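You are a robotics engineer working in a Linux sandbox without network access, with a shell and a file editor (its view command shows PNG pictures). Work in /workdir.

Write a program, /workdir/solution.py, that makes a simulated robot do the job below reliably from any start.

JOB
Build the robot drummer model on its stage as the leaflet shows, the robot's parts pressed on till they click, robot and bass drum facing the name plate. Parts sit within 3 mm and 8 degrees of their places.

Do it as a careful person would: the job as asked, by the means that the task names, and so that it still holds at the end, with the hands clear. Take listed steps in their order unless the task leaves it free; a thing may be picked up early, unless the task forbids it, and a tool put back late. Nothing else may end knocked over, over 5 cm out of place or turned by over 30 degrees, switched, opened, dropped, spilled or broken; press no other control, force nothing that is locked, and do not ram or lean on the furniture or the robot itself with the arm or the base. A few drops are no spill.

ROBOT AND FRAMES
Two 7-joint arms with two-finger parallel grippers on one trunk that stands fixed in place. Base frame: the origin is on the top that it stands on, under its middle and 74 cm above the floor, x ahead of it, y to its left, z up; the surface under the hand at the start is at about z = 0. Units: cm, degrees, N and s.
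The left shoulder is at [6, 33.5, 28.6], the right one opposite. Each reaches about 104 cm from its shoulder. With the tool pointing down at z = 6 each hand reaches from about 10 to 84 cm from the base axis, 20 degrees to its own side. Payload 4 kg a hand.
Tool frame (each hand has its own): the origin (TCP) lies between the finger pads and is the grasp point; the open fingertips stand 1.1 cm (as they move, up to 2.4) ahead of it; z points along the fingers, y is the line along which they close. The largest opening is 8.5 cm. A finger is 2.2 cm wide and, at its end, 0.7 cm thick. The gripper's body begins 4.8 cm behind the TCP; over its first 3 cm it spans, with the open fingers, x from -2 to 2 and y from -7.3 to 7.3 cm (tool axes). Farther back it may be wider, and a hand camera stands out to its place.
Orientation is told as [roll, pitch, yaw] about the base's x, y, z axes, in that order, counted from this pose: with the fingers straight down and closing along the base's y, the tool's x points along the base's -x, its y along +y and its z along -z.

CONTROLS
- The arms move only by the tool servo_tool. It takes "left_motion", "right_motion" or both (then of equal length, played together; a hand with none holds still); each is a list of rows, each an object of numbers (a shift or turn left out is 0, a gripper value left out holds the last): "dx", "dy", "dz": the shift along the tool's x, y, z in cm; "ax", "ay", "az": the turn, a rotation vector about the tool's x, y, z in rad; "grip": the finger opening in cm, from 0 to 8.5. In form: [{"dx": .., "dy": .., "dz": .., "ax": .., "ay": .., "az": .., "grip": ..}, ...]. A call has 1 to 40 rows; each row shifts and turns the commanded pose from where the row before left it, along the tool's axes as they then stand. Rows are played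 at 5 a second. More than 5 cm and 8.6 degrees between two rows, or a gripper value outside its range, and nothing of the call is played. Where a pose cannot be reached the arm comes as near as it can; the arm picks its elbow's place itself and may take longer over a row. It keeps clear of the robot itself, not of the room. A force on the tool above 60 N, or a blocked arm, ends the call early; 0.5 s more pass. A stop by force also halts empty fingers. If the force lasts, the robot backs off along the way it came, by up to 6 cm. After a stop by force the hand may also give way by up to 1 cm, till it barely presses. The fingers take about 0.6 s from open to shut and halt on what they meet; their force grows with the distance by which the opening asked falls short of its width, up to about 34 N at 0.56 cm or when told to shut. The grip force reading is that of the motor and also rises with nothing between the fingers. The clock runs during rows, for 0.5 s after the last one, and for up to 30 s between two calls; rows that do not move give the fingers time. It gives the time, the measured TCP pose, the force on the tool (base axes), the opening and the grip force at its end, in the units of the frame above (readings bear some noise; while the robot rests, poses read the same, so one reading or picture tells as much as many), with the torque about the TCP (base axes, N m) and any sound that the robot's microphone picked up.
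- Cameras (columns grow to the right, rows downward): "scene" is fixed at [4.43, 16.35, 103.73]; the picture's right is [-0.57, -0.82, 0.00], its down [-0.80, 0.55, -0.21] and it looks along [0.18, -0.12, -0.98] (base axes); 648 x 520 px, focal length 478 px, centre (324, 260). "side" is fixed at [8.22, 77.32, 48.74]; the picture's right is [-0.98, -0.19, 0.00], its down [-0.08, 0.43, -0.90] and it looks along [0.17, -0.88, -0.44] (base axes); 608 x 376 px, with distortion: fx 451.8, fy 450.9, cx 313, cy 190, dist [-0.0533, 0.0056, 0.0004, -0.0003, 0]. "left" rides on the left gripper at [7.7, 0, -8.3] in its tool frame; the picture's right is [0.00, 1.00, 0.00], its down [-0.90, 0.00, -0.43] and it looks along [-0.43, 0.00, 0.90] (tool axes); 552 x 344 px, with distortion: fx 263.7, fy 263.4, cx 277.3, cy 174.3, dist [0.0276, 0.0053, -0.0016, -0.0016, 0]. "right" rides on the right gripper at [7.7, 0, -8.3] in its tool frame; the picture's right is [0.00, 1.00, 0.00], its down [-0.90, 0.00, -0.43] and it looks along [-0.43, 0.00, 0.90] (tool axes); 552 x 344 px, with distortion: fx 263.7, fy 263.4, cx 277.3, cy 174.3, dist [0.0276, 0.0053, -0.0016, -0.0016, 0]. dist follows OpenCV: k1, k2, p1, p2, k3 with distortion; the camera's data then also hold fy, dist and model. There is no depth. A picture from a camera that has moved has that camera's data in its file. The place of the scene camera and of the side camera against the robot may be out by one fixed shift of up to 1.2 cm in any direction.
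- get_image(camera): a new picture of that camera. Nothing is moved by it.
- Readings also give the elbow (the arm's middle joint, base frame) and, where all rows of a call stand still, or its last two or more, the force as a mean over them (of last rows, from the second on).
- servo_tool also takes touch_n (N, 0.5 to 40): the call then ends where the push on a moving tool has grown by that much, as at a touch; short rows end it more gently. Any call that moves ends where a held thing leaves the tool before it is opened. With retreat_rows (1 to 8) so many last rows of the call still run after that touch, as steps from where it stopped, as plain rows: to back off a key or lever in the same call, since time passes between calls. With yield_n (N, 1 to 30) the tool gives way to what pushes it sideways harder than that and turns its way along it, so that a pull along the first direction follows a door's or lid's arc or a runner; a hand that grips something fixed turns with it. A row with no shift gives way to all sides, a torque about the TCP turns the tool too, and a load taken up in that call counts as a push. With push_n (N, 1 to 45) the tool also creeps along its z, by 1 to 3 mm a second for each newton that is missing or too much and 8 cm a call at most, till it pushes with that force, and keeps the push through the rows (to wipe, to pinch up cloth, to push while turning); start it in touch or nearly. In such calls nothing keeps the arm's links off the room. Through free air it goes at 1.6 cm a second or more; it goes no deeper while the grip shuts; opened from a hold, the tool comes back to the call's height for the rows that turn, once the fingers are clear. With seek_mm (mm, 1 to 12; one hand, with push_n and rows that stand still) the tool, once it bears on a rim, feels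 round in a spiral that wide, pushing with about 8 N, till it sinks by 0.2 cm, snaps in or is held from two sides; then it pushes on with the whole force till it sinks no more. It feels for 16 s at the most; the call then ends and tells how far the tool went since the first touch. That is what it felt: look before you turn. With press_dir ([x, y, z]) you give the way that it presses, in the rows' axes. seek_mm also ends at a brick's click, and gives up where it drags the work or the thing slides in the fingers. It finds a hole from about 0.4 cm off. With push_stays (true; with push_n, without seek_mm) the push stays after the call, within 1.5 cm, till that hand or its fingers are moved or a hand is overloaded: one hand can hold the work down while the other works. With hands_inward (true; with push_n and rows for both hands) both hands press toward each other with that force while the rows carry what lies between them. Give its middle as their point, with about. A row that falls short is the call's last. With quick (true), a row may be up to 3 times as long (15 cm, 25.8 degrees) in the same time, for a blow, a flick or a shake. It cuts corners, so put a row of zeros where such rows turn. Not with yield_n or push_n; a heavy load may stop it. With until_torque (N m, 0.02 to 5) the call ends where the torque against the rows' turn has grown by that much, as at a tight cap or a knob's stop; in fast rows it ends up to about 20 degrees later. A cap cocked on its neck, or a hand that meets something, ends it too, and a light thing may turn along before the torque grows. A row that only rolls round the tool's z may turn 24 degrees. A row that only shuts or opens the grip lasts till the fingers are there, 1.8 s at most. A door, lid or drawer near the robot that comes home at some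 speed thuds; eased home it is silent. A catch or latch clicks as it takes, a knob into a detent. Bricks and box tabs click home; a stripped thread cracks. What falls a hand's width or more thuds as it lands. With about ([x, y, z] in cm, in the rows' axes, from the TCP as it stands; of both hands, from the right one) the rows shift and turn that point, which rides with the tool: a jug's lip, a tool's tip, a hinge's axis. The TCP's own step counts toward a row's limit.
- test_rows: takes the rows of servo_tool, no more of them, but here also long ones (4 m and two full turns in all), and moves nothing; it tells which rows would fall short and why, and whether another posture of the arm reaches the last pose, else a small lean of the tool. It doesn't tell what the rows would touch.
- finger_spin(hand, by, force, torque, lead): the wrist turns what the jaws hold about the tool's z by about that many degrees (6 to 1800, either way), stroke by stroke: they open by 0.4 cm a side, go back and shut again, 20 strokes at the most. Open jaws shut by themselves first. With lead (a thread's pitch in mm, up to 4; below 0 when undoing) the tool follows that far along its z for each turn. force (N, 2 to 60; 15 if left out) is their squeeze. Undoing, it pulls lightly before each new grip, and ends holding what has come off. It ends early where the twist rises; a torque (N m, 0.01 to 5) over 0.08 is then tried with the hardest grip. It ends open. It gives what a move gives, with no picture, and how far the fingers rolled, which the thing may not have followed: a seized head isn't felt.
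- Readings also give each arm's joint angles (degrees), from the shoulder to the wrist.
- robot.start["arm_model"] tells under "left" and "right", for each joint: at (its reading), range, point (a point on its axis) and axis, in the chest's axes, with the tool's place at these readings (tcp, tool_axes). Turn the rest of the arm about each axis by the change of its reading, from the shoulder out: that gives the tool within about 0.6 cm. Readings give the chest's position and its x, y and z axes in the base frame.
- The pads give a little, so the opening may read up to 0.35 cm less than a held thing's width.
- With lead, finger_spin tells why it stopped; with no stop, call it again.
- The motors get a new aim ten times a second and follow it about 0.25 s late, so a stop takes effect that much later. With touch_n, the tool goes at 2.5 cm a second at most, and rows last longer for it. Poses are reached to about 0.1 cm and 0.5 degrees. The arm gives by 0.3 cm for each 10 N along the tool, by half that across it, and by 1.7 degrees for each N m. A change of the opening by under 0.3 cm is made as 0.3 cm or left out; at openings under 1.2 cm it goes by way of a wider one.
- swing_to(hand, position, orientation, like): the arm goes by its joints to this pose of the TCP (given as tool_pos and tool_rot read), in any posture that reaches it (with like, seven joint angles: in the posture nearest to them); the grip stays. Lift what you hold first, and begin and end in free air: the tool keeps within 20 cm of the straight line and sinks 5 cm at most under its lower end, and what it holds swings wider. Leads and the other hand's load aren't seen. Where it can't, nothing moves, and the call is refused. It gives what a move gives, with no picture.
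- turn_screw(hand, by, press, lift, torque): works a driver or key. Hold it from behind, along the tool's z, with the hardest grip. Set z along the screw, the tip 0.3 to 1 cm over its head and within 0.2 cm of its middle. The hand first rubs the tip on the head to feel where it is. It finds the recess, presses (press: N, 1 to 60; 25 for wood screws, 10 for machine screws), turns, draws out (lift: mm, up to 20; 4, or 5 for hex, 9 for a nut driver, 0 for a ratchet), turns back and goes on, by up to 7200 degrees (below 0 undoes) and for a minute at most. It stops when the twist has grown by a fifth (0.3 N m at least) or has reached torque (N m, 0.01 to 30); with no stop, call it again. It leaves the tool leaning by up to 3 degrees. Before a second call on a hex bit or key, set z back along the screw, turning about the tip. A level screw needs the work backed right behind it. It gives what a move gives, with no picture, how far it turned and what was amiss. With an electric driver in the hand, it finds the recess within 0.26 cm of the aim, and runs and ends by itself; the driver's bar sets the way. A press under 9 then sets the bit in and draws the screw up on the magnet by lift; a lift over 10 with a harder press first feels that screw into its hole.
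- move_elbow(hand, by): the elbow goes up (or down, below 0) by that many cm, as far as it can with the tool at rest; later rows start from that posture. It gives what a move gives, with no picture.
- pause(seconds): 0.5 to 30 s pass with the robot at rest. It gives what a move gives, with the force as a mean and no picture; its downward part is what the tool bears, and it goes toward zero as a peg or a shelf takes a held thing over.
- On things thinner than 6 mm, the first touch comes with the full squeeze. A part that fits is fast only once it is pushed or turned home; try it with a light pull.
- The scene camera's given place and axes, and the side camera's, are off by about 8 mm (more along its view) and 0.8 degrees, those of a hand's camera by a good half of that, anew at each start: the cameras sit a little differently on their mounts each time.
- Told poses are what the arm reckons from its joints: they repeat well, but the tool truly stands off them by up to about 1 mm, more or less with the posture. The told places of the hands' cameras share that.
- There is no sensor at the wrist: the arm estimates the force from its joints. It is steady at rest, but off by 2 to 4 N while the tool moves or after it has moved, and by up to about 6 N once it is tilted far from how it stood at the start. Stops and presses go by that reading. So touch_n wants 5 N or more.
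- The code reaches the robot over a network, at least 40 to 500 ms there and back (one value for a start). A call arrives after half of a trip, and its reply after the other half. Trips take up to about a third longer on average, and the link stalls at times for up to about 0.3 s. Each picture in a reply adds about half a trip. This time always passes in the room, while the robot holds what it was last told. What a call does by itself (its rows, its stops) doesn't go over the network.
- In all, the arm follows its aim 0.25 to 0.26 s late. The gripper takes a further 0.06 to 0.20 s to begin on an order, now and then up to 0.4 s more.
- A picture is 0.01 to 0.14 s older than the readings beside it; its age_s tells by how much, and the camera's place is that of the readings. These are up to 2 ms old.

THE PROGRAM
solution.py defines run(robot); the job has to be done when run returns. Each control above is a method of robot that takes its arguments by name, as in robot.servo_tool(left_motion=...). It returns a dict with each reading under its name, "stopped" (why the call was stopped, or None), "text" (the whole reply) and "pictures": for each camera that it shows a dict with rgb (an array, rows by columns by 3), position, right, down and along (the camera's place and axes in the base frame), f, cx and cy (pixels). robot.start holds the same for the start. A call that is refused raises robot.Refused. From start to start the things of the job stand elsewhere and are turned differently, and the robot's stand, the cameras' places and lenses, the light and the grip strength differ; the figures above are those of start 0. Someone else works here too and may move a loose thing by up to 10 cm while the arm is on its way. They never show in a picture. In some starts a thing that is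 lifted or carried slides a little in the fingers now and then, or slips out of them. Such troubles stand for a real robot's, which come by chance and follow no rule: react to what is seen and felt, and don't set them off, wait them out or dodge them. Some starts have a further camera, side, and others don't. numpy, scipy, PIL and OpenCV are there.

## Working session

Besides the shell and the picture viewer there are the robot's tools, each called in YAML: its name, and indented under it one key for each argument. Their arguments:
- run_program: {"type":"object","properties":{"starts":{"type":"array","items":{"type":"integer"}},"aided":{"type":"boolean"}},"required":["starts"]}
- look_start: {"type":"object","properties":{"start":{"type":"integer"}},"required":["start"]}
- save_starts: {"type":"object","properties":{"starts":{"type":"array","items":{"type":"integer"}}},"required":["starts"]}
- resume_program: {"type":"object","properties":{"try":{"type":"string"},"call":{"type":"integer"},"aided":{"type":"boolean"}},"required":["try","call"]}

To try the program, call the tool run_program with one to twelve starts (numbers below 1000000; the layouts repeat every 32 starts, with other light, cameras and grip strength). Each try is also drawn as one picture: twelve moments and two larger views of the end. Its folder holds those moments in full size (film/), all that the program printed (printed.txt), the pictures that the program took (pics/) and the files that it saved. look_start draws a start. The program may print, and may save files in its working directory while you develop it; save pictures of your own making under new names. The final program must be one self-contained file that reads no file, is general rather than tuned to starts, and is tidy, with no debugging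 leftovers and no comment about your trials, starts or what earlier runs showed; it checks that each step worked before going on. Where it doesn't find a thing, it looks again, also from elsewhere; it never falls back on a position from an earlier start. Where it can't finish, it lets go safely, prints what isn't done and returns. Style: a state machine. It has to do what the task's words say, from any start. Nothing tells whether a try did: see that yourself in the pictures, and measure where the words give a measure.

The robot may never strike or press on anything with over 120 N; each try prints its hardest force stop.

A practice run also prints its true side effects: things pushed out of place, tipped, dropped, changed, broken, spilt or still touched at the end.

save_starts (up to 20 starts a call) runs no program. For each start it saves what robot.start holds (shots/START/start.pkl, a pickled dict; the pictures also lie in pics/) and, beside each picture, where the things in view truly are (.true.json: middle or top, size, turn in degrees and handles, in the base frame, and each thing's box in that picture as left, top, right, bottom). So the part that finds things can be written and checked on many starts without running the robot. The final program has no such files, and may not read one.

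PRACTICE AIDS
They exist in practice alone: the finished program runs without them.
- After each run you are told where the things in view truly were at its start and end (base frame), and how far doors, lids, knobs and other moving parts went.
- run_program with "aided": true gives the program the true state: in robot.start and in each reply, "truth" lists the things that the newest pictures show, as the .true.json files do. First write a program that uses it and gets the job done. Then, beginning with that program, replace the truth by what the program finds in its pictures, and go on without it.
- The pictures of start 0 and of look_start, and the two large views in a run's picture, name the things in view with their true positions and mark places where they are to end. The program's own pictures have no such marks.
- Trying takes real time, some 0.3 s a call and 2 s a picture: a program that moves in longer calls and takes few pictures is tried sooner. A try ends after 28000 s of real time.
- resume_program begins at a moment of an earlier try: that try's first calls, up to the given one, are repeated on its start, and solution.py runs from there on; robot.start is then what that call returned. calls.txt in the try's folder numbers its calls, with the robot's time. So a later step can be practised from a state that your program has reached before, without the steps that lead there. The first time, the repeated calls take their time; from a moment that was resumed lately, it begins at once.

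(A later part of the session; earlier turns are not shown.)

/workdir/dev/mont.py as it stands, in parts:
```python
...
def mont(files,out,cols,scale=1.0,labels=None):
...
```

```bash
cd /workdir; cat dev/base0.py dev/kin0.py dev/cal0.py dev/truth.py dev/pm.py dev/ortho.py
```

```text
import numpy as np, cv2, pickle, time, math
from scipy.spatial.transform import Rotation as Rot
R0=np.diag([-1.,1,-1])
def rpy2R(r): return Rot.from_euler('xyz',r,degrees=True).as_matrix()@R0
def R2rpy(R): return Rot.from_matrix(R@R0).as_euler('xyz',degrees=True)
class B:
    def __init__(s,robot):
        s.r=robot; s.last=robot.start; s.n=0
    def pose(s,h): return np.array(s.last[h+'_tool_pos'],float), rpy2R(s.last[h+'_tool_rot'])
    def rows(s,p0,Ra,p1,Rb,step=4.5,ang=8.0,grip=None):
        rv=Rot.from_matrix(Ra.T@Rb).as_rotvec()
        n=max(1,int(math.ceil(max(np.linalg.norm(p1-p0)/step,np.degrees(np.linalg.norm(rv))/ang))))
        out=[];R=Ra
        for i in range(n):
            d=R.T@(p1-p0)/n
            row=dict(dx=float(d[0]),dy=float(d[1]),dz=float(d[2]),ax=float(rv[0]/n),ay=float(rv[1]/n),az=float(rv[2]/n))
            if grip is not None: row['grip']=grip
            out.append(row); R=R@Rot.from_rotvec(rv/n).as_matrix()
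        return out
    def servo(s,h,rows,**k):
        for i in range(0,len(rows),40):
            s.last=s.r.servo_tool(**{h+'_motion':rows[i:i+40]},**k)
            if s.last['stopped']: print('STOP',s.last['stopped']); break
        return s.last
    def move(s,h,p,R=None,step=4.5,grip=None,**k):
        p0,Ra=s.pose(h)
        if R is None: R=Ra
        R=np.array(R,float)
        if R.shape==(3,): R=rpy2R(R)
        s.servo(h,s.rows(p0,Ra,np.array(p,float),R,step,grip=grip),**k)
        q,Q=s.pose(h)
        print(h,'t',s.last['clock'],np.round(p,2),'err',np.round(q-p,2),'aerr %.2f'%np.degrees(Rot.from_matrix(Q.T@R).magnitude()),'F',s.last[h+'_contact_force'],'w',s.last[h+'_width'],'J',s.last[h+'_joint angles'])
        return s.last
    def grip(s,h,w):
        s.servo(h,[{'grip':w}]); print('grip',s.last[h+'_width'],s.last[h+'_gripper_force'])
    def img(s,c,name=None):
        r=s.r.get_image(camera=c)
        if name: pickle.dump(dict(r),open(name+'.pkl','wb'))
        return r
CAM=np.array([7.7,0,-8.3]); CAX=np.array([-0.4304,0,0.9026])
def campose(target,dist,yaw,pitch=0):
    R=rpy2R([0,pitch,yaw])
    c=np.array(target,float)-dist*(R@CAX)
    return c-R@CAM,R
def skew(a): return np.array([[0,-a[2],a[1]],[a[2],0,-a[0]],[-a[1],a[0],0]])
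def pose(R=np.eye(3),p=(0,0,0)):
    T=np.eye(4);T[:3,:3]=R;T[:3,3]=p;return T
class Arm:
    def __init__(s,model,chest):
        P=np.array(model['point'])+chest;A=np.array(model['axis']);A/=np.linalg.norm(A,axis=1)[:,None]
        t=np.array(model['tcp'])+chest;T=Rot.from_matrix(np.array(model['tool_axes']).T).as_matrix()
        for i in range(7):
            r=Rot.from_rotvec(-np.radians(model['at'][i])*A[i])
            P[i+1:]=r.apply(P[i+1:]-P[i])+P[i];A[i+1:]=r.apply(A[i+1:]);t=r.apply(t-P[i])+P[i];T=r.as_matrix()@T
        s.P,s.A,s.t,s.T=P,A,t,T
        s.lim=np.radians(model['range']);s.K=[skew(a) for a in A]
        s.sh=np.array([P[0,0],P[0,1],P[1,2]]);s.l1=P[3,2]-P[1,2];s.l2=P[5,2]-P[3,2];s.l3=t[2]-P[5,2]
        s.sg=np.sign(A.sum(1))
    def fk(s,q):
        q=np.atleast_2d(q);n=len(q);R=np.tile(np.eye(3),(n,1,1));p=np.tile(s.P[0],(n,1));pts=[];ax=[]
        nxt=np.vstack([s.P[1:],s.t])
        for i in range(7):
            pts.append(p);ax.append(R@s.A[i]);K=s.K[i]
            R=R@(np.eye(3)+np.sin(q[:,i])[:,None,None]*K+(1-np.cos(q[:,i]))[:,None,None]*(K@K))
            p=p+R@(nxt[i]-s.P[i])
        T=np.tile(np.eye(4),(n,1,1));T[:,:3,:3]=R@s.T;T[:,:3,3]=p
        return T,np.stack(pts,1),np.stack(ax,1)
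    def refine(s,q,T,it=4):
        for _ in range(it):
            F,P,A=s.fk(q)
            e=np.concatenate([T[:,:3,3]-F[:,:3,3],30*Rot.from_matrix(T[:,:3,:3]@F[:,:3,:3].transpose(0,2,1)).as_rotvec()],1)
            J=np.concatenate([np.cross(A,F[:,None,:3,3]-P),30*A],2).transpose(0,2,1)
            q=q+(J.transpose(0,2,1)@np.linalg.solve(J@J.transpose(0,2,1)+0.5*np.eye(6),e[...,None]))[...,0]
        return q,np.linalg.norm(e,axis=1)
    def ik(s,T,swivels=np.radians([0,-20,20,-40,40,-60,60])):
        w=T[:3,3]-s.l3*T[:3,2]-s.sh;d=np.linalg.norm(w);u=w/d
        c=(d*d-s.l1**2-s.l2**2)/(2*s.l1*s.l2)
        if abs(c)>1: return np.zeros((0,7))
        q4=np.arccos(c);a=(s.l1**2-s.l2**2+d*d)/(2*d);h=np.sqrt(max(s.l1**2-a*a,0))
        up=np.array([0,0,1.])-u*u[2];up/=np.linalg.norm(up);side=np.cross(u,up);Q=[]
        for sw in swivels:
            e=a*u+h*(np.cos(sw)*up+np.sin(sw)*side);z=e/s.l1;y=np.cross(z,w);y/=np.linalg.norm(y)
            R3=np.c_[np.cross(y,z),y,z];R4=R3@Rot.from_euler('y',q4).as_matrix()
            a1=Rot.from_matrix(R3).as_euler('ZYZ');a2=Rot.from_matrix(R4.T@T[:3,:3]@s.T.T).as_euler('ZYZ')
            for f1 in (a1,a1*[1,-1,1]+[np.pi,0,np.pi]):
                for f2 in (a2,a2*[1,-1,1]+[np.pi,0,np.pi]):
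                    Q.append(np.r_[f1,q4,f2]*s.sg)
        Q=(np.array(Q)+np.pi)%(2*np.pi)-np.pi
        Q,e=s.refine(Q,np.tile(T,(len(Q),1,1)),5)
        m=np.minimum(Q-s.lim[:,0],s.lim[:,1]-Q)
        return Q[(e<0.2)&(m>np.radians([10,10,10,3,10,8,10])).all(1)]
class B2(B):
    def __init__(s,robot):
        B.__init__(s,robot); s.arm={h:Arm(robot.start['arm_model'][h],np.array(robot.start['chest position'])) for h in ('left','right')} if 'arm_model' in robot.start else pickle.load(open('/workdir/tmp/arms.pkl','rb'))
    def q(s,h): return np.radians(s.last[h+'_joint angles'])
    def best(s,h,p,R):
        Q=s.arm[h].ik(pose(R,p))
        if not len(Q): return None
        el=s.arm[h].fk(Q)[1][:,3,2]
        c=np.abs(Q-s.q(h)).sum(1)*0.3+(el.max()-el)*0.2+np.abs(Q[:,[0,2,4]]).sum(1)*0.3
        return Q[np.argmin(c)]
    def swing(s,h,p,R):
        R=np.array(R,float)
        if R.shape==(3,): R=rpy2R(R)
        q=s.best(h,p,R)
        if q is None: print('no ik',h,p); return False
        t=s.last['clock'];q0=s.q(h)
        try: s.last=s.r.swing_to(hand=h,position=[float(x) for x in p],orientation=[float(x) for x in R2rpy(R)],like=[float(x) for x in np.degrees(q)])
        except s.r.Refused as e: print('refused',e); return False
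        a,Q=s.pose(h)
        print('swing',h,'dt %.1f'%(s.last['clock']-t),'dq %.0f'%np.degrees(abs(q-q0).max()),np.round(p,1),'err',np.round(a-p,2),'aerr %.2f'%np.degrees(Rot.from_matrix(Q.T@R).magnitude()),'qerr',np.round(np.degrees(s.q(h)-q)),s.last['stopped'])
        return True
    def view(s,h,p,R,zs=22):
        if s.best(h,p,R) is None or s.best(h,[p[0],p[1],max(zs,p[2])],R) is None: print('skip',p); return
        a,Q=s.pose(h)
        if a[2]<zs-1: s.last=s.servo(h,s.rows(a,Q,np.array([a[0],a[1],zs]),Q))
        if not s.swing(h,[p[0],p[1],max(zs,p[2])],R): return
        if p[2]<zs:
            a,Q=s.pose(h); s.servo(h,s.rows(a,Q,p,R)+[{}]*2)
        return s.img(h)
def unit(v): v=np.array(v,float); return v/np.linalg.norm(v)
def frame(z,xhint):
    z=unit(z);x=unit(np.array(xhint,float)-z*np.dot(z,xhint));return np.c_[x,np.cross(z,x),z]
def lookat(target,dist,d,xhint,off=0):
    R=frame(d,xhint)@Rot.from_euler('y',25.5-off,degrees=True).as_matrix()
    return np.array(target)-dist*unit(d)-R@CAM,R
import numpy as np, cv2, json, glob, pickle
from scipy.spatial.transform import Rotation as Rot
from scipy.optimize import least_squares
from scipy.ndimage import map_coordinates
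np.set_printoptions(precision=3,suppress=True,linewidth=160)
def load(f):
    c=json.load(open(f.replace('.png','.json'))); c['rgb']=cv2.imread(f)[...,::-1].copy(); c['file']=f
    T=np.eye(4); T[:3,:3]=Rot.from_matrix(np.array([c['right'],c['down'],c['along']]).T).as_matrix(); T[:3,3]=c['position']; c['T']=T
    return c
def se3(v):
    T=np.eye(4);T[:3,:3]=Rot.from_rotvec(v[3:]).as_matrix();T[:3,3]=v[:3];return T
def pj(c,Tc,P,fs=1):
    P=(P-Tc[:3,3])@Tc[:3,:3]; x=P[...,0]/P[...,2]; y=P[...,1]/P[...,2]
    k1,k2,p1,p2,k3=c.get('dist',[0]*5); r2=x*x+y*y; g=1+k1*r2+k2*r2*r2
    x,y=x*g+2*p1*x*y+p2*(r2+2*x*x),y*g+p1*(r2+2*y*y)+2*p2*x*y
    return np.stack([fs*c['f']*x+c['cx'],fs*c.get('fy',c['f'])*y+c['cy']],-1)
def rect(a,b,n=40):
    t=np.linspace(-.93,.93,n);o=np.ones(n)
    P=np.vstack([np.c_[a*t,b*o],np.c_[a*t,-b*o],np.c_[a*o,b*t],np.c_[-a*o,b*t]])
    D=np.repeat([[1,0,0],[1,0,0],[0,1,0],[0,1,0]],n,0)
    return np.c_[P,np.zeros(4*n)],D
def ridge(c,uv,n,L):
    g=c['rgb'].astype(float)@[.6,.6,-.4]
    s=np.arange(-L-3,L+3.01,.25)
    S=uv[:,None]+s[None,:,None]*n[:,None]
    v=map_coordinates(g,[S[...,1],S[...,0]],order=3,mode='nearest')
    from scipy.ndimage import gaussian_filter1d
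    r=-gaussian_filter1d(v,5,axis=1,order=2)[:,12:-12]*25; s=s[12:-12]
    k=np.clip(r.argmax(1),1,len(s)-2);i=np.arange(len(k))
    d=.5*(r[i,k-1]-r[i,k+1])/(r[i,k-1]-2*r[i,k]+r[i,k+1]-1e-9)
    H,W=g.shape
    ok=(r[i,k]>6)&(abs(d)<1)&(uv[:,0]>5)&(uv[:,0]<W-5)&(uv[:,1]>5)&(uv[:,1]<H-5)
    return uv+(s[k]+d*.25)[:,None]*n,ok
def calib(V,stage0,free_f=False):
    x=np.zeros(17);x[6:9]=stage0;x[12:14]=[10.9,8.0]
    def model(x,c):
        Tc=c['T']@se3(x[:6]);S=se3(np.r_[x[6:9],0,0,-np.pi/2+x[11]]);P,D=rect(x[12],x[13])
        P=P@S[:3,:3].T+S[:3,3];D=D@S[:3,:3].T
        uv=pj(c,Tc,P,1+x[14])+x[15:17];t=pj(c,Tc,P+.01*D,1+x[14])+x[15:17]-uv;t/=np.linalg.norm(t,axis=1)[:,None]
        return uv,t[:,::-1]*[1,-1]
    for L in (10,8,5,3,3):
        M=[]
        for c in V:
            uv,n=model(x,c);m,ok=ridge(c,uv,n,L);M.append((m,n,ok))
        def res(x):
            return np.concatenate([((model(x,c)[0]-m)*n).sum(1)[ok] for c,(m,n,ok) in zip(V,M)]+[x[9:11],x[14:17]*(1e-3 if free_f else 1e3)*np.array([100,1e6,1e6])])
        x=least_squares(res,x,loss='cauchy',f_scale=L/8).x
    for c,(m,n,ok) in zip(V,M):
        r=((model(x,c)[0]-m)*n).sum(1);print(c['file'][-14:],ok.sum(),'med',np.array([np.median(r[i*40:i*40+40][ok[i*40:i*40+40]]) if ok[i*40:i*40+40].any() else 9 for i in range(4)]))
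    print('cam',x[:3],np.degrees(x[3:6]),'stage',x[6:9],np.degrees(x[11]),'line',x[12:14],'f',x[14:])
    return x
if __name__=='__main__':
    out={}
    for h,n in (('right',8),('left',4)):
        V=[load(f) for f in sorted(glob.glob(f'runs/006_start14/pics/*_{h}.png'))[1:n+1]]
        calib(V,[37.3,-2.5,2.5],True)
        out[h]=calib(V,[37.3,-2.5,2.5])
    pickle.dump(out,open('tmp/cal14.pkl','wb'))
import json,glob
def truth(s):
    T=[]
    for f in sorted(glob.glob(f'/workdir/shots/{s}/pics/000_*.true.json')):
        for t in json.load(open(f))['things']:
            if not any(u['name']==t['name'] and u.get('centre')==t.get('centre') for u in T): T.append(t)
    return T
import sys,glob,cv2; sys.path.insert(0,'/workdir/dev')
from mont import mont
run=sorted(glob.glob('/workdir/runs/*'))[-1] if sys.argv[1]=='last' else glob.glob('/workdir/runs/'+sys.argv[1]+'*')[0]
f=sorted(glob.glob(run+'/pics/*'+sys.argv[2]+'.png'),key=lambda x:int(x.split('/')[-1].split('_')[0]))
f=[x for x in f if '/000_' not in x]
if len(sys.argv)>5: f=eval('f['+sys.argv[5]+']')
ims=[cv2.rotate(cv2.imread(x),cv2.ROTATE_180) if 'left' in x or 'right' in x else cv2.imread(x) for x in f]
mont(ims,'/workdir/tmp/a.png',int(sys.argv[3]),float(sys.argv[4]),[x.split('/')[-1] for x in f])
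print(run,len(f))
import sys; sys.path.insert(0,'/workdir/dev')
from cal0 import *
from mont import mont
def ortho(c,Tc,O,ex,ey,w,h,ppc=60,grid=1):
    U,V=np.meshgrid((np.arange(int(w*ppc))/ppc-w/2),(h/2-np.arange(int(h*ppc))/ppc))
    P=np.array(O)+U[...,None]*np.array(ex)+V[...,None]*np.array(ey)
    uv=pj(c,Tc,P).astype(np.float32)
    im=cv2.remap(c['rgb'][...,::-1].copy(),uv[...,0],uv[...,1],cv2.INTER_CUBIC)
    im=(255*(im/255.)**.75).astype(np.uint8)
    if grid:
        for a in np.arange(-int(w/2/grid),int(w/2/grid)+1)*grid:
            for b in np.arange(-int(h/2/grid),int(h/2/grid)+1)*grid:
                cv2.circle(im,(int((a+w/2)*ppc),int((h/2-b)*ppc)),2 if a or b else 4,(255,0,255),-1)
    return im
```

View /workdir/start0/pics/000_scene.png

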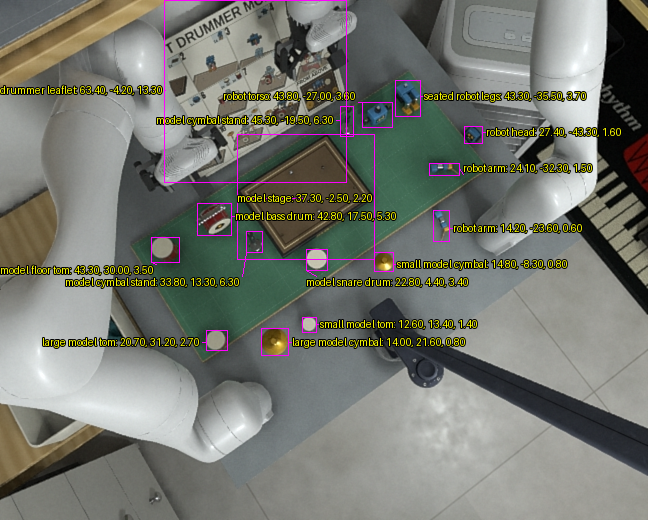

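```bash
cd /workdir; cat dev/mont.py; cat solution.py | tail -70; python3 dev/pm.py 005 right 4 0.9
```

```text
import cv2,sys,numpy as np
def mont(files,out,cols,scale=1.0,labels=None):
    ims=[cv2.imread(f) if isinstance(f,str) else f for f in files]
    h=max(i.shape[0] for i in ims);w=max(i.shape[1] for i in ims)
    rows=(len(ims)+cols-1)//cols
    M=np.zeros((rows*h,cols*w,3),np.uint8)
    for k,i in enumerate(ims):
        i=i.copy()
        if labels: cv2.putText(i,str(labels[k]),(3,14),0,0.5,(0,255,255),1)
        M[k//cols*h:k//cols*h+i.shape[0],k%cols*w:k%cols*w+i.shape[1]]=i
    if scale!=1: M=cv2.resize(M,None,fx=scale,fy=scale,interpolation=cv2.INTER_CUBIC if scale>1 else cv2.INTER_AREA)
    cv2.imwrite(out,M)
if __name__=='__main__':
    mont(sys.argv[4:],sys.argv[1],int(sys.argv[2]),float(sys.argv[3]),[f[-22:] for f in sys.argv[4:]])
        q4=np.arccos(c);a=(s.l1**2-s.l2**2+d*d)/(2*d);h=np.sqrt(max(s.l1**2-a*a,0))
        up=np.array([0,0,1.])-u*u[2];up/=np.linalg.norm(up);side=np.cross(u,up);Q=[]
        for sw in swivels:
            e=a*u+h*(np.cos(sw)*up+np.sin(sw)*side);z=e/s.l1;y=np.cross(z,w);y/=np.linalg.norm(y)
            R3=np.c_[np.cross(y,z),y,z];R4=R3@Rot.from_euler('y',q4).as_matrix()
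            a1=Rot.from_matrix(R3).as_euler('ZYZ');a2=Rot.from_matrix(R4.T@T[:3,:3]@s.T.T).as_euler('ZYZ')
            for f1 in (a1,a1*[1,-1,1]+[np.pi,0,np.pi]):
                for f2 in (a2,a2*[1,-1,1]+[np.pi,0,np.pi]):
                    Q.append(np.r_[f1,q4,f2]*s.sg)
        Q=(np.array(Q)+np.pi)%(2*np.pi)-np.pi
        Q,e=s.refine(Q,np.tile(T,(len(Q),1,1)),5)
        m=np.minimum(Q-s.lim[:,0],s.lim[:,1]-Q)
        return Q[(e<0.2)&(m>np.radians([10,10,10,3,10,8,10])).all(1)]
class B2(B):
    def __init__(s,robot):
        B.__init__(s,robot); s.arm={h:Arm(robot.start['arm_model'][h],np.array(robot.start['chest position'])) for h in ('left','right')} if 'arm_model' in robot.start else pickle.load(open('/workdir/tmp/arms.pkl','rb'))
    def q(s,h): return np.radians(s.last[h+'_joint angles'])
    def best(s,h,p,R):
        Q=s.arm[h].ik(pose(R,p))
        if not len(Q): return None
        el=s.arm[h].fk(Q)[1][:,3,2]
        c=np.abs(Q-s.q(h)).sum(1)*0.3+(el.max()-el)*0.2+np.abs(Q[:,[0,2,4]]).sum(1)*0.3
        return Q[np.argmin(c)]
    def swing(s,h,p,R):
        R=np.array(R,float)
        if R.shape==(3,): R=rpy2R(R)
        q=s.best(h,p,R)
        if q is None: print('no ik',h,p); return False
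        t=s.last['clock'];q0=s.q(h)
        try: s.last=s.r.swing_to(hand=h,position=[float(x) for x in p],orientation=[float(x) for x in R2rpy(R)],like=[float(x) for x in np.degrees(q)])
        except s.r.Refused as e: print('refused',e); return False
        a,Q=s.pose(h)
        print('swing',h,'dt %.1f'%(s.last['clock']-t),'dq %.0f'%np.degrees(abs(q-q0).max()),np.round(p,1),'err',np.round(a-p,2),'aerr %.2f'%np.degrees(Rot.from_matrix(Q.T@R).magnitude()),'qerr',np.round(np.degrees(s.q(h)-q)),s.last['stopped'])
        return True
    def view(s,h,p,R,zs=22):
        if s.best(h,p,R) is None or s.best(h,[p[0],p[1],max(zs,p[2])],R) is None: print('skip',p); return
        a,Q=s.pose(h)
        if a[2]<zs-1: s.last=s.servo(h,s.rows(a,Q,np.array([a[0],a[1],zs]),Q))
        if not s.swing(h,[p[0],p[1],max(zs,p[2])],R): return
        if p[2]<zs:
            a,Q=s.pose(h); s.servo(h,s.rows(a,Q,p,R)+[{}]*2)
        return s.img(h)
def unit(v): v=np.array(v,float); return v/np.linalg.norm(v)
def frame(z,xhint):
    z=unit(z);x=unit(np.array(xhint,float)-z*np.dot(z,xhint));return np.c_[x,np.cross(z,x),z]
def lookat(target,dist,d,xhint,off=0):
    R=frame(d,xhint)@Rot.from_euler('y',25.5-off,degrees=True).as_matrix()
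    return np.array(target)-dist*unit(d)-R@CAM,R
def run(robot):
    b=B2(robot);t0=time.time()
    h='right'
    import builtins
    out=builtins.print
    globals()['print']=lambda *a:None
    def st(tag):
        l=b.last;out(tag,l['clock'],l[h+'_tool_pos'],l[h+'_tool_rot'],'F',l[h+'_contact_force'],l.get(h+'_mean force'),'w',l[h+'_width'],[x[:110] for x in l['text'].split('\n') if not x.startswith(('left','right','chest','clock'))],[k for k in l if not k.startswith(('left','right','chest'))])
    def put(g,yaw,w,p,off,yaw2=None):
        yaw2=yaw if yaw2 is None else yaw2
        b.move(h,[g[0],g[1],20],[0,0,yaw],grip=w);b.move(h,g,[0,0,yaw]);b.grip(h,0);st('grip');b.move(h,[g[0],g[1],20])
        b.move(h,[p[0],p[1],20],[0,0,yaw2]);b.move(h,np.add(p,[off[0],off[1],1.3]),[0,0,yaw2]);st('hover');out('goal',p)
        b.servo(h,[{}]*3,push_n=10,seek_mm=4);st('seek10')
        b.servo(h,[{}]*5,push_n=18);st('push18')
        b.servo(h,[{}]*5,push_n=28);st('push28')
        b.img(h)
        b.grip(h,w);b.move(h,[p[0],p[1],20]);out('wall',time.time()-t0)
    put([44.7,-35.5,6.5],0,5.5,[43.1,-2.5,8.1],[.2,.1])
    put([43.8,-27,5.5],-90,5,[43.1,-2.5,11.8],[-.1,.2])
    put([28.9,-29,3.5],0,2.5,[41.2,-5.6,12.3],[.1,.1])
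    put([28.3,-36.5,3.8],-90,4.5,[43.1,-2.5,14.5],[.2,-.1])
    b.move(h,[36,-8,16],[0,-35,20]);b.img(h)
/workdir/runs/005_start14 15
```

View /workdir/tmp/a.png

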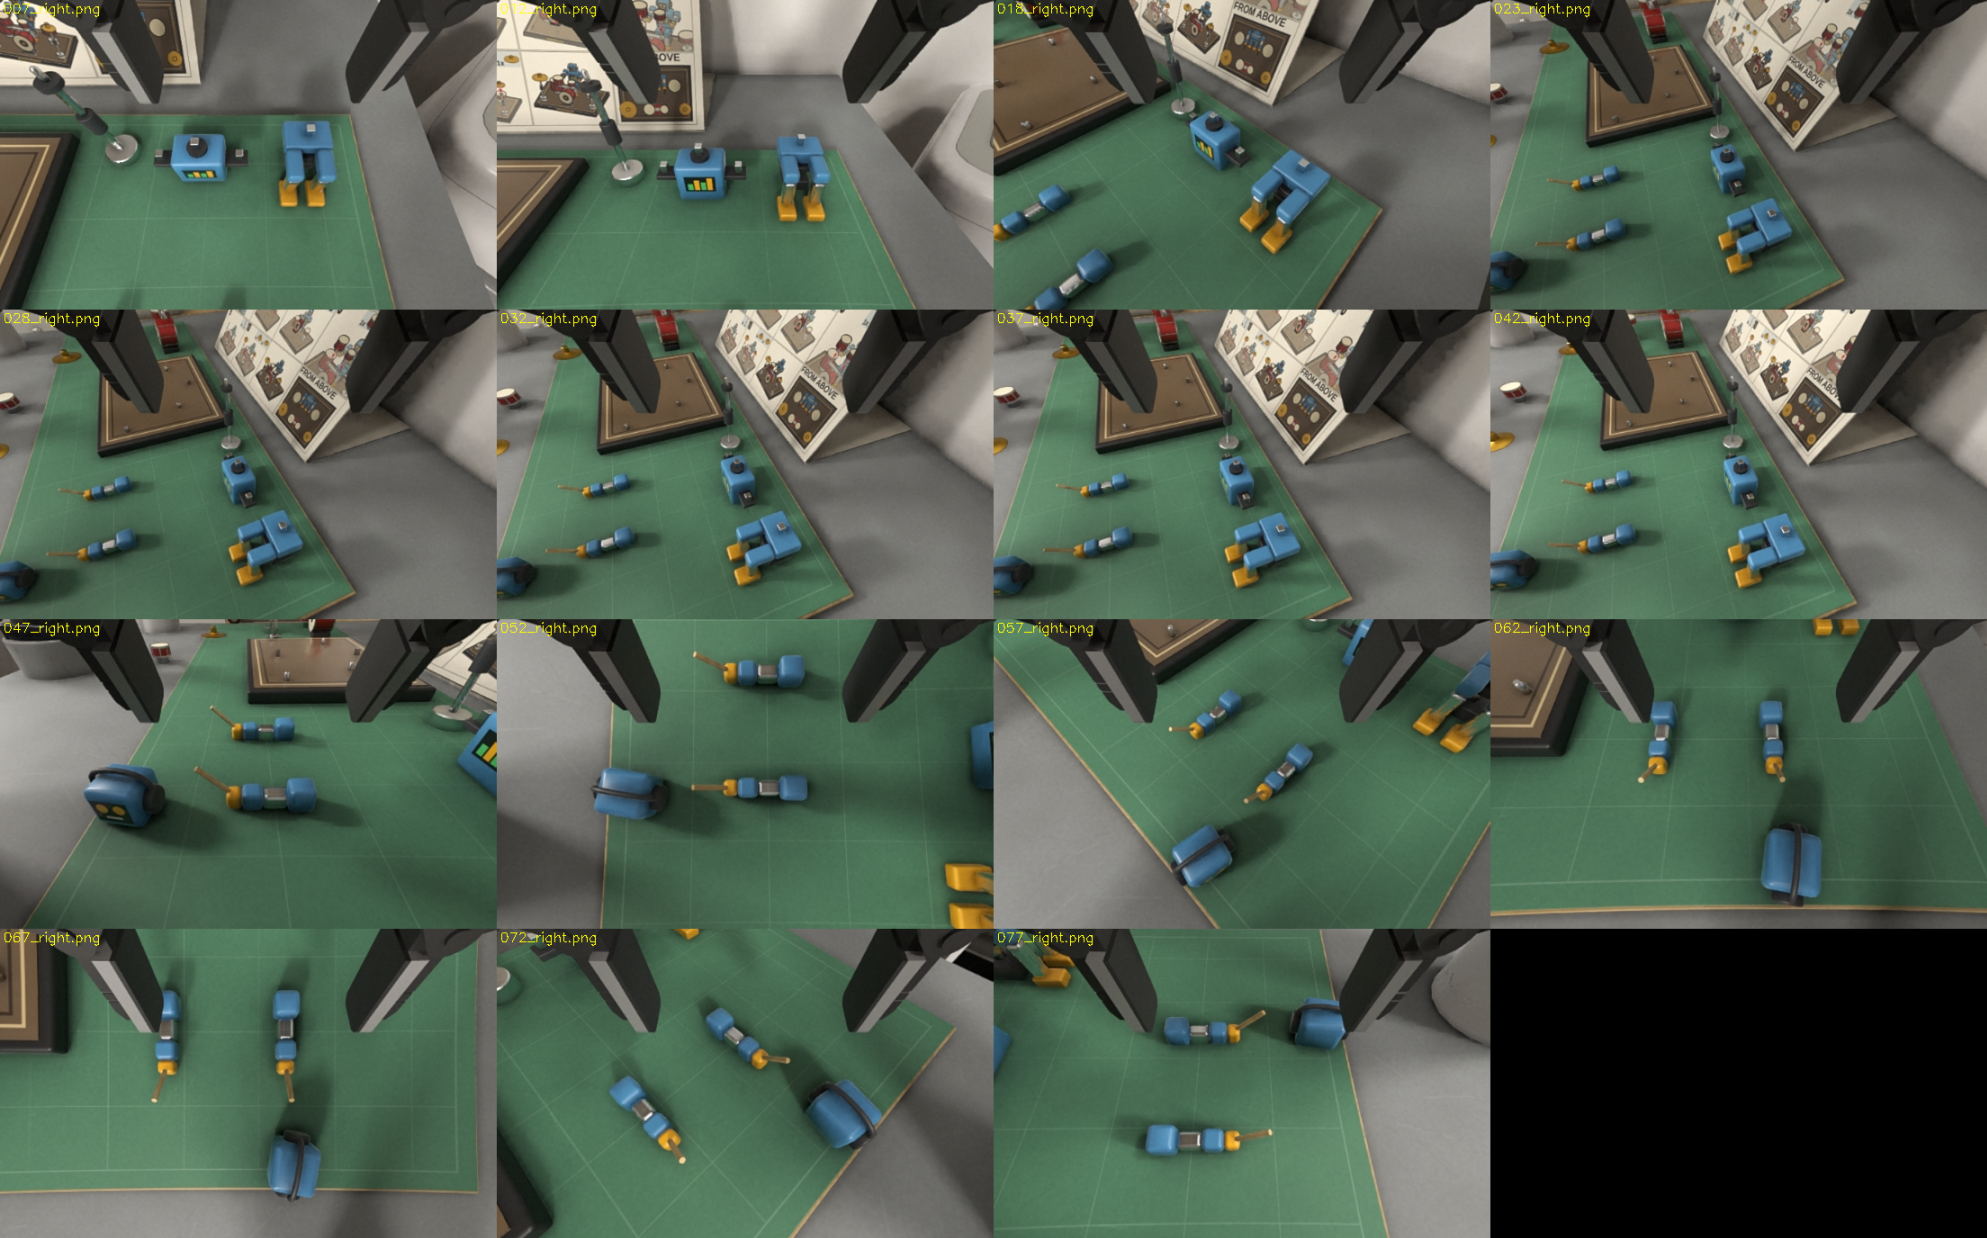

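```bash
cd /workdir; cat > dev/crop.py <<'E'
import sys,cv2,numpy as np,glob
sys.path.insert(0,'/workdir/dev')
from mont import mont
def crop(spec,size=170,scale=4):
    a=spec.split(':');f=glob.glob(f'/workdir/runs/{a[0]}*/pics/{a[1]}_*.png')[0]
    im=cv2.rotate(cv2.imread(f),cv2.ROTATE_180)
    cx,cy=(int(a[2]),int(a[3])) if len(a)>2 else (276,172)
    s=int(a[4]) if len(a)>4 else size
    c=cv2.getRectSubPix(im,(s,s),(cx,cy))
    c=(255*(c/255.)**.8).astype(np.uint8)
    return cv2.resize(c,(size*scale,size*scale),interpolation=cv2.INTER_CUBIC)
if __name__=='__main__':
    mont([crop(s,160,4) for s in sys.argv[2:]],'/workdir/tmp/a.png',int(sys.argv[1]),1,sys.argv[2:])
E
python3 - <<'E'
import sys,glob,cv2; sys.path.insert(0,'/workdir/dev')
from mont import mont
L=[('009','034'),('009','038'),('009','043'),('009','056'),('009','061'),('009','066'),('009','080'),('009','084'),('009','088'),('009','111'),('009','115'),('009','119'),('007','007'),('007','018'),('007','024'),('007','080'),('007','086'),('007','138'),('007','144'),('007','165')]
f=[glob.glob(f'runs/{a}*/pics/{b}_*.png')[0] for a,b in L]
mont([cv2.rotate(cv2.imread(x),cv2.ROTATE_180) for x in f],'tmp/a.png',4,.9,[a+':'+b for a,b in L])
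E
```

```text
Traceback (most recent call last):
  File "<stdin>", line 4, in <module>
IndexError: list index out of range
```

View /workdir/tmp/a.png

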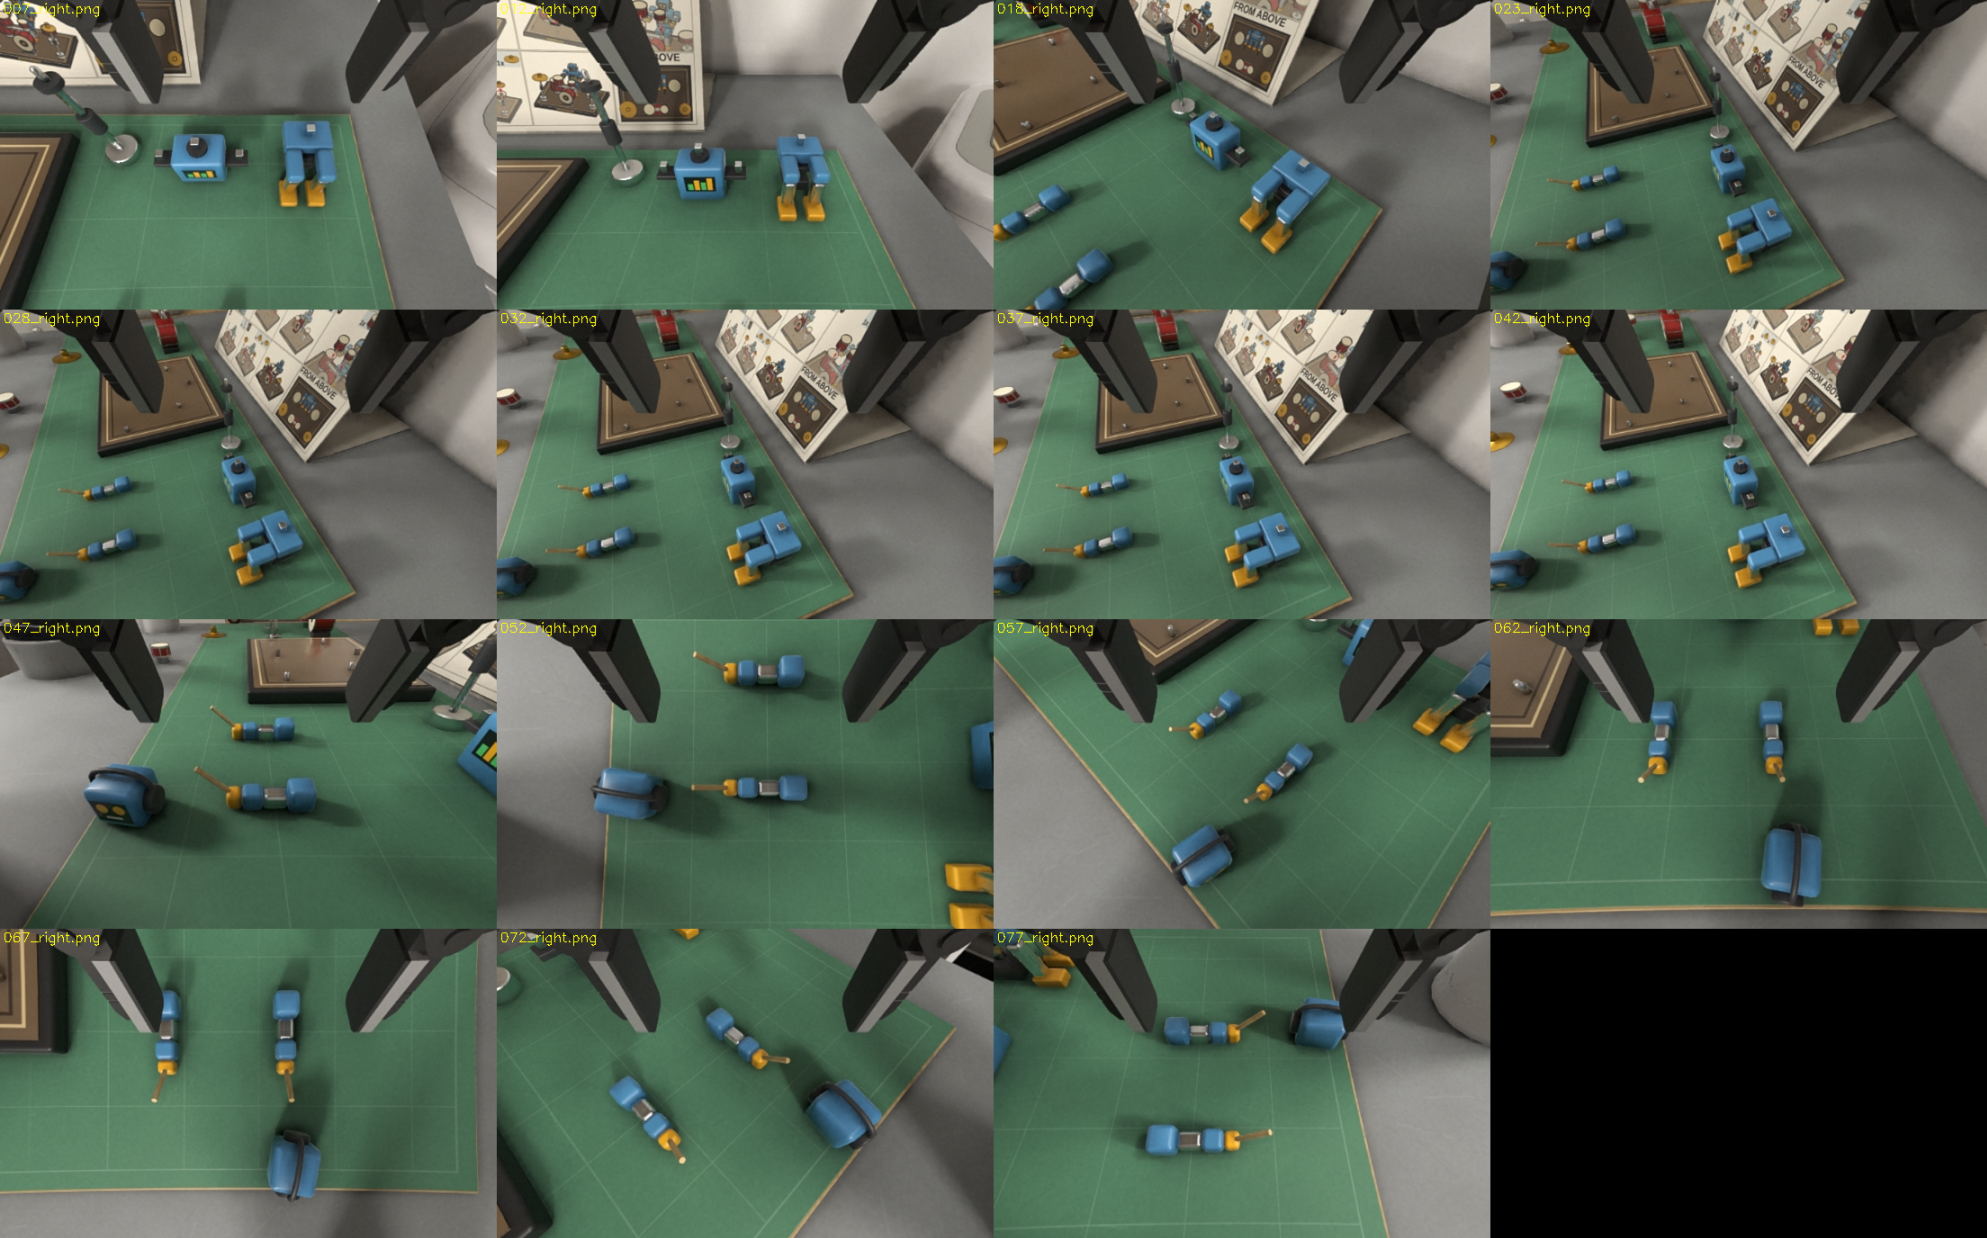

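```bash
cd /workdir; ls runs/009*/pics/*.png runs/007*/pics/*.png | xargs -n1 basename | tr '\n' ' '; python3 - <<'E'
import sys,glob,cv2; sys.path.insert(0,'/workdir/dev')
from mont import mont
L=[('009','038'),('009','043'),('009','061'),('009','066'),('009','084'),('009','088'),('009','115'),('009','119'),('007','018'),('007','024'),('007','080'),('007','086'),('007','138'),('007','144'),('007','165'),('007','170')]
f=[(glob.glob(f'runs/{a}*/pics/{b}_*.png'),a,b) for a,b in L]; f=[(x[0],a,b) for x,a,b in f if x]
mont([cv2.rotate(cv2.imread(x[0]),cv2.ROTATE_180) for x in f],'tmp/a.png',4,.9,[x[1]+':'+x[2] for x in f])
E
```

```text
000_left.png 000_right.png 000_scene.png 000_side.png 007_right.png 012_left.png 018_left.png 024_left.png 039_right.png 044_left.png 049_left.png 056_left.png 070_right.png 075_left.png 080_left.png 086_left.png 099_right.png 104_left.png 109_left.png 115_left.png 129_left.png 133_right.png 138_right.png 144_right.png 156_left.png 160_right.png 165_right.png 170_right.png 000_left.png 000_right.png 000_scene.png 000_side.png 009_right.png 013_left.png 018_left.png 034_right.png 038_left.png 043_left.png 058_right.png 061_left.png 066_left.png 080_right.png 084_left.png 088_left.png 111_left.png 115_right.png 119_right.png 
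```

View /workdir/tmp/a.png

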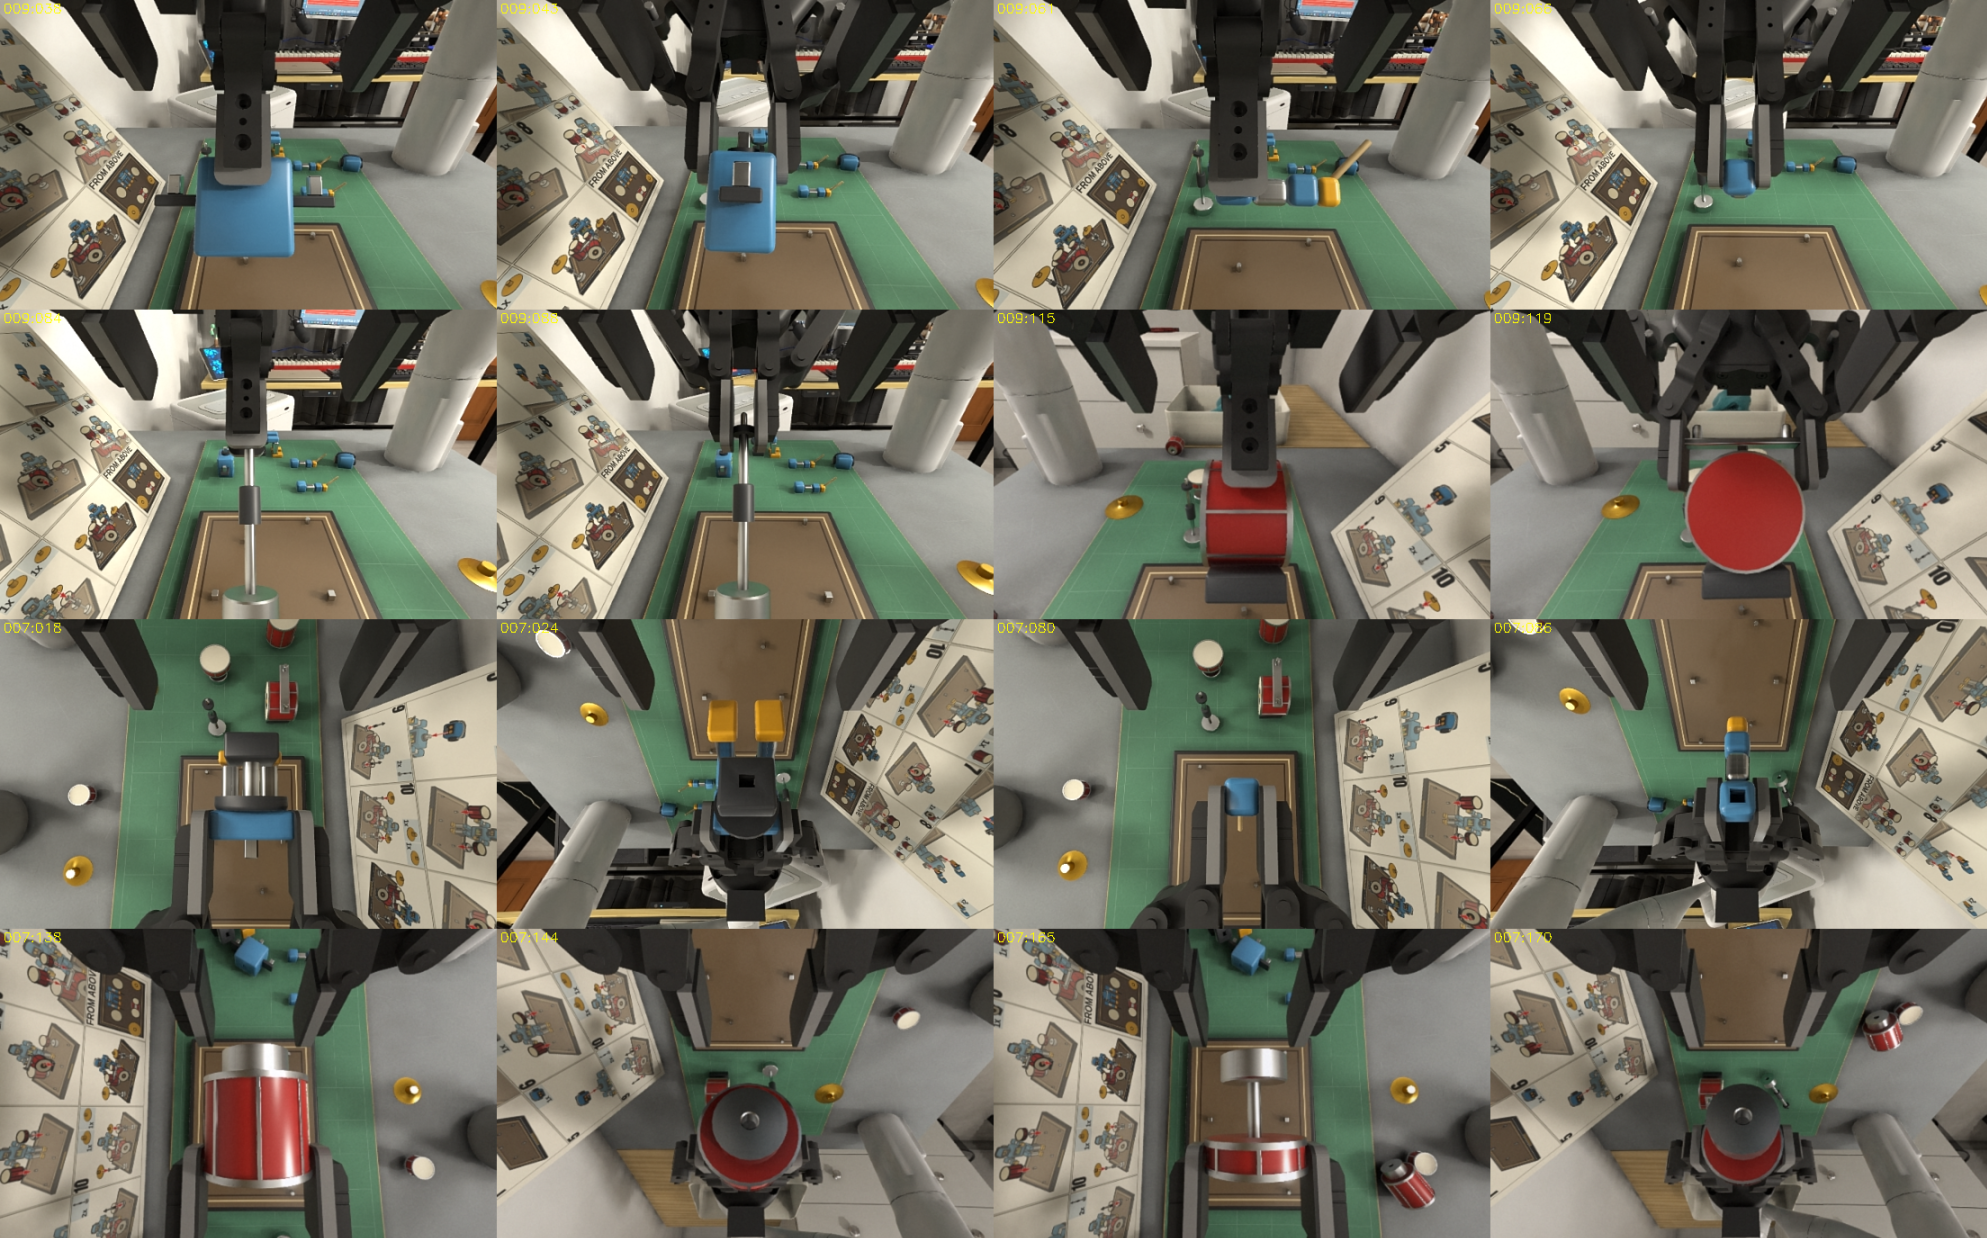

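```bash
cd /workdir; python3 dev/crop.py 3 009:038:272:210:220 009:043:272:210:160 009:061:320:200:200 009:115:280:220:220 009:119:280:220:220 009:088:272:230:230
```

```text
(no output)
```

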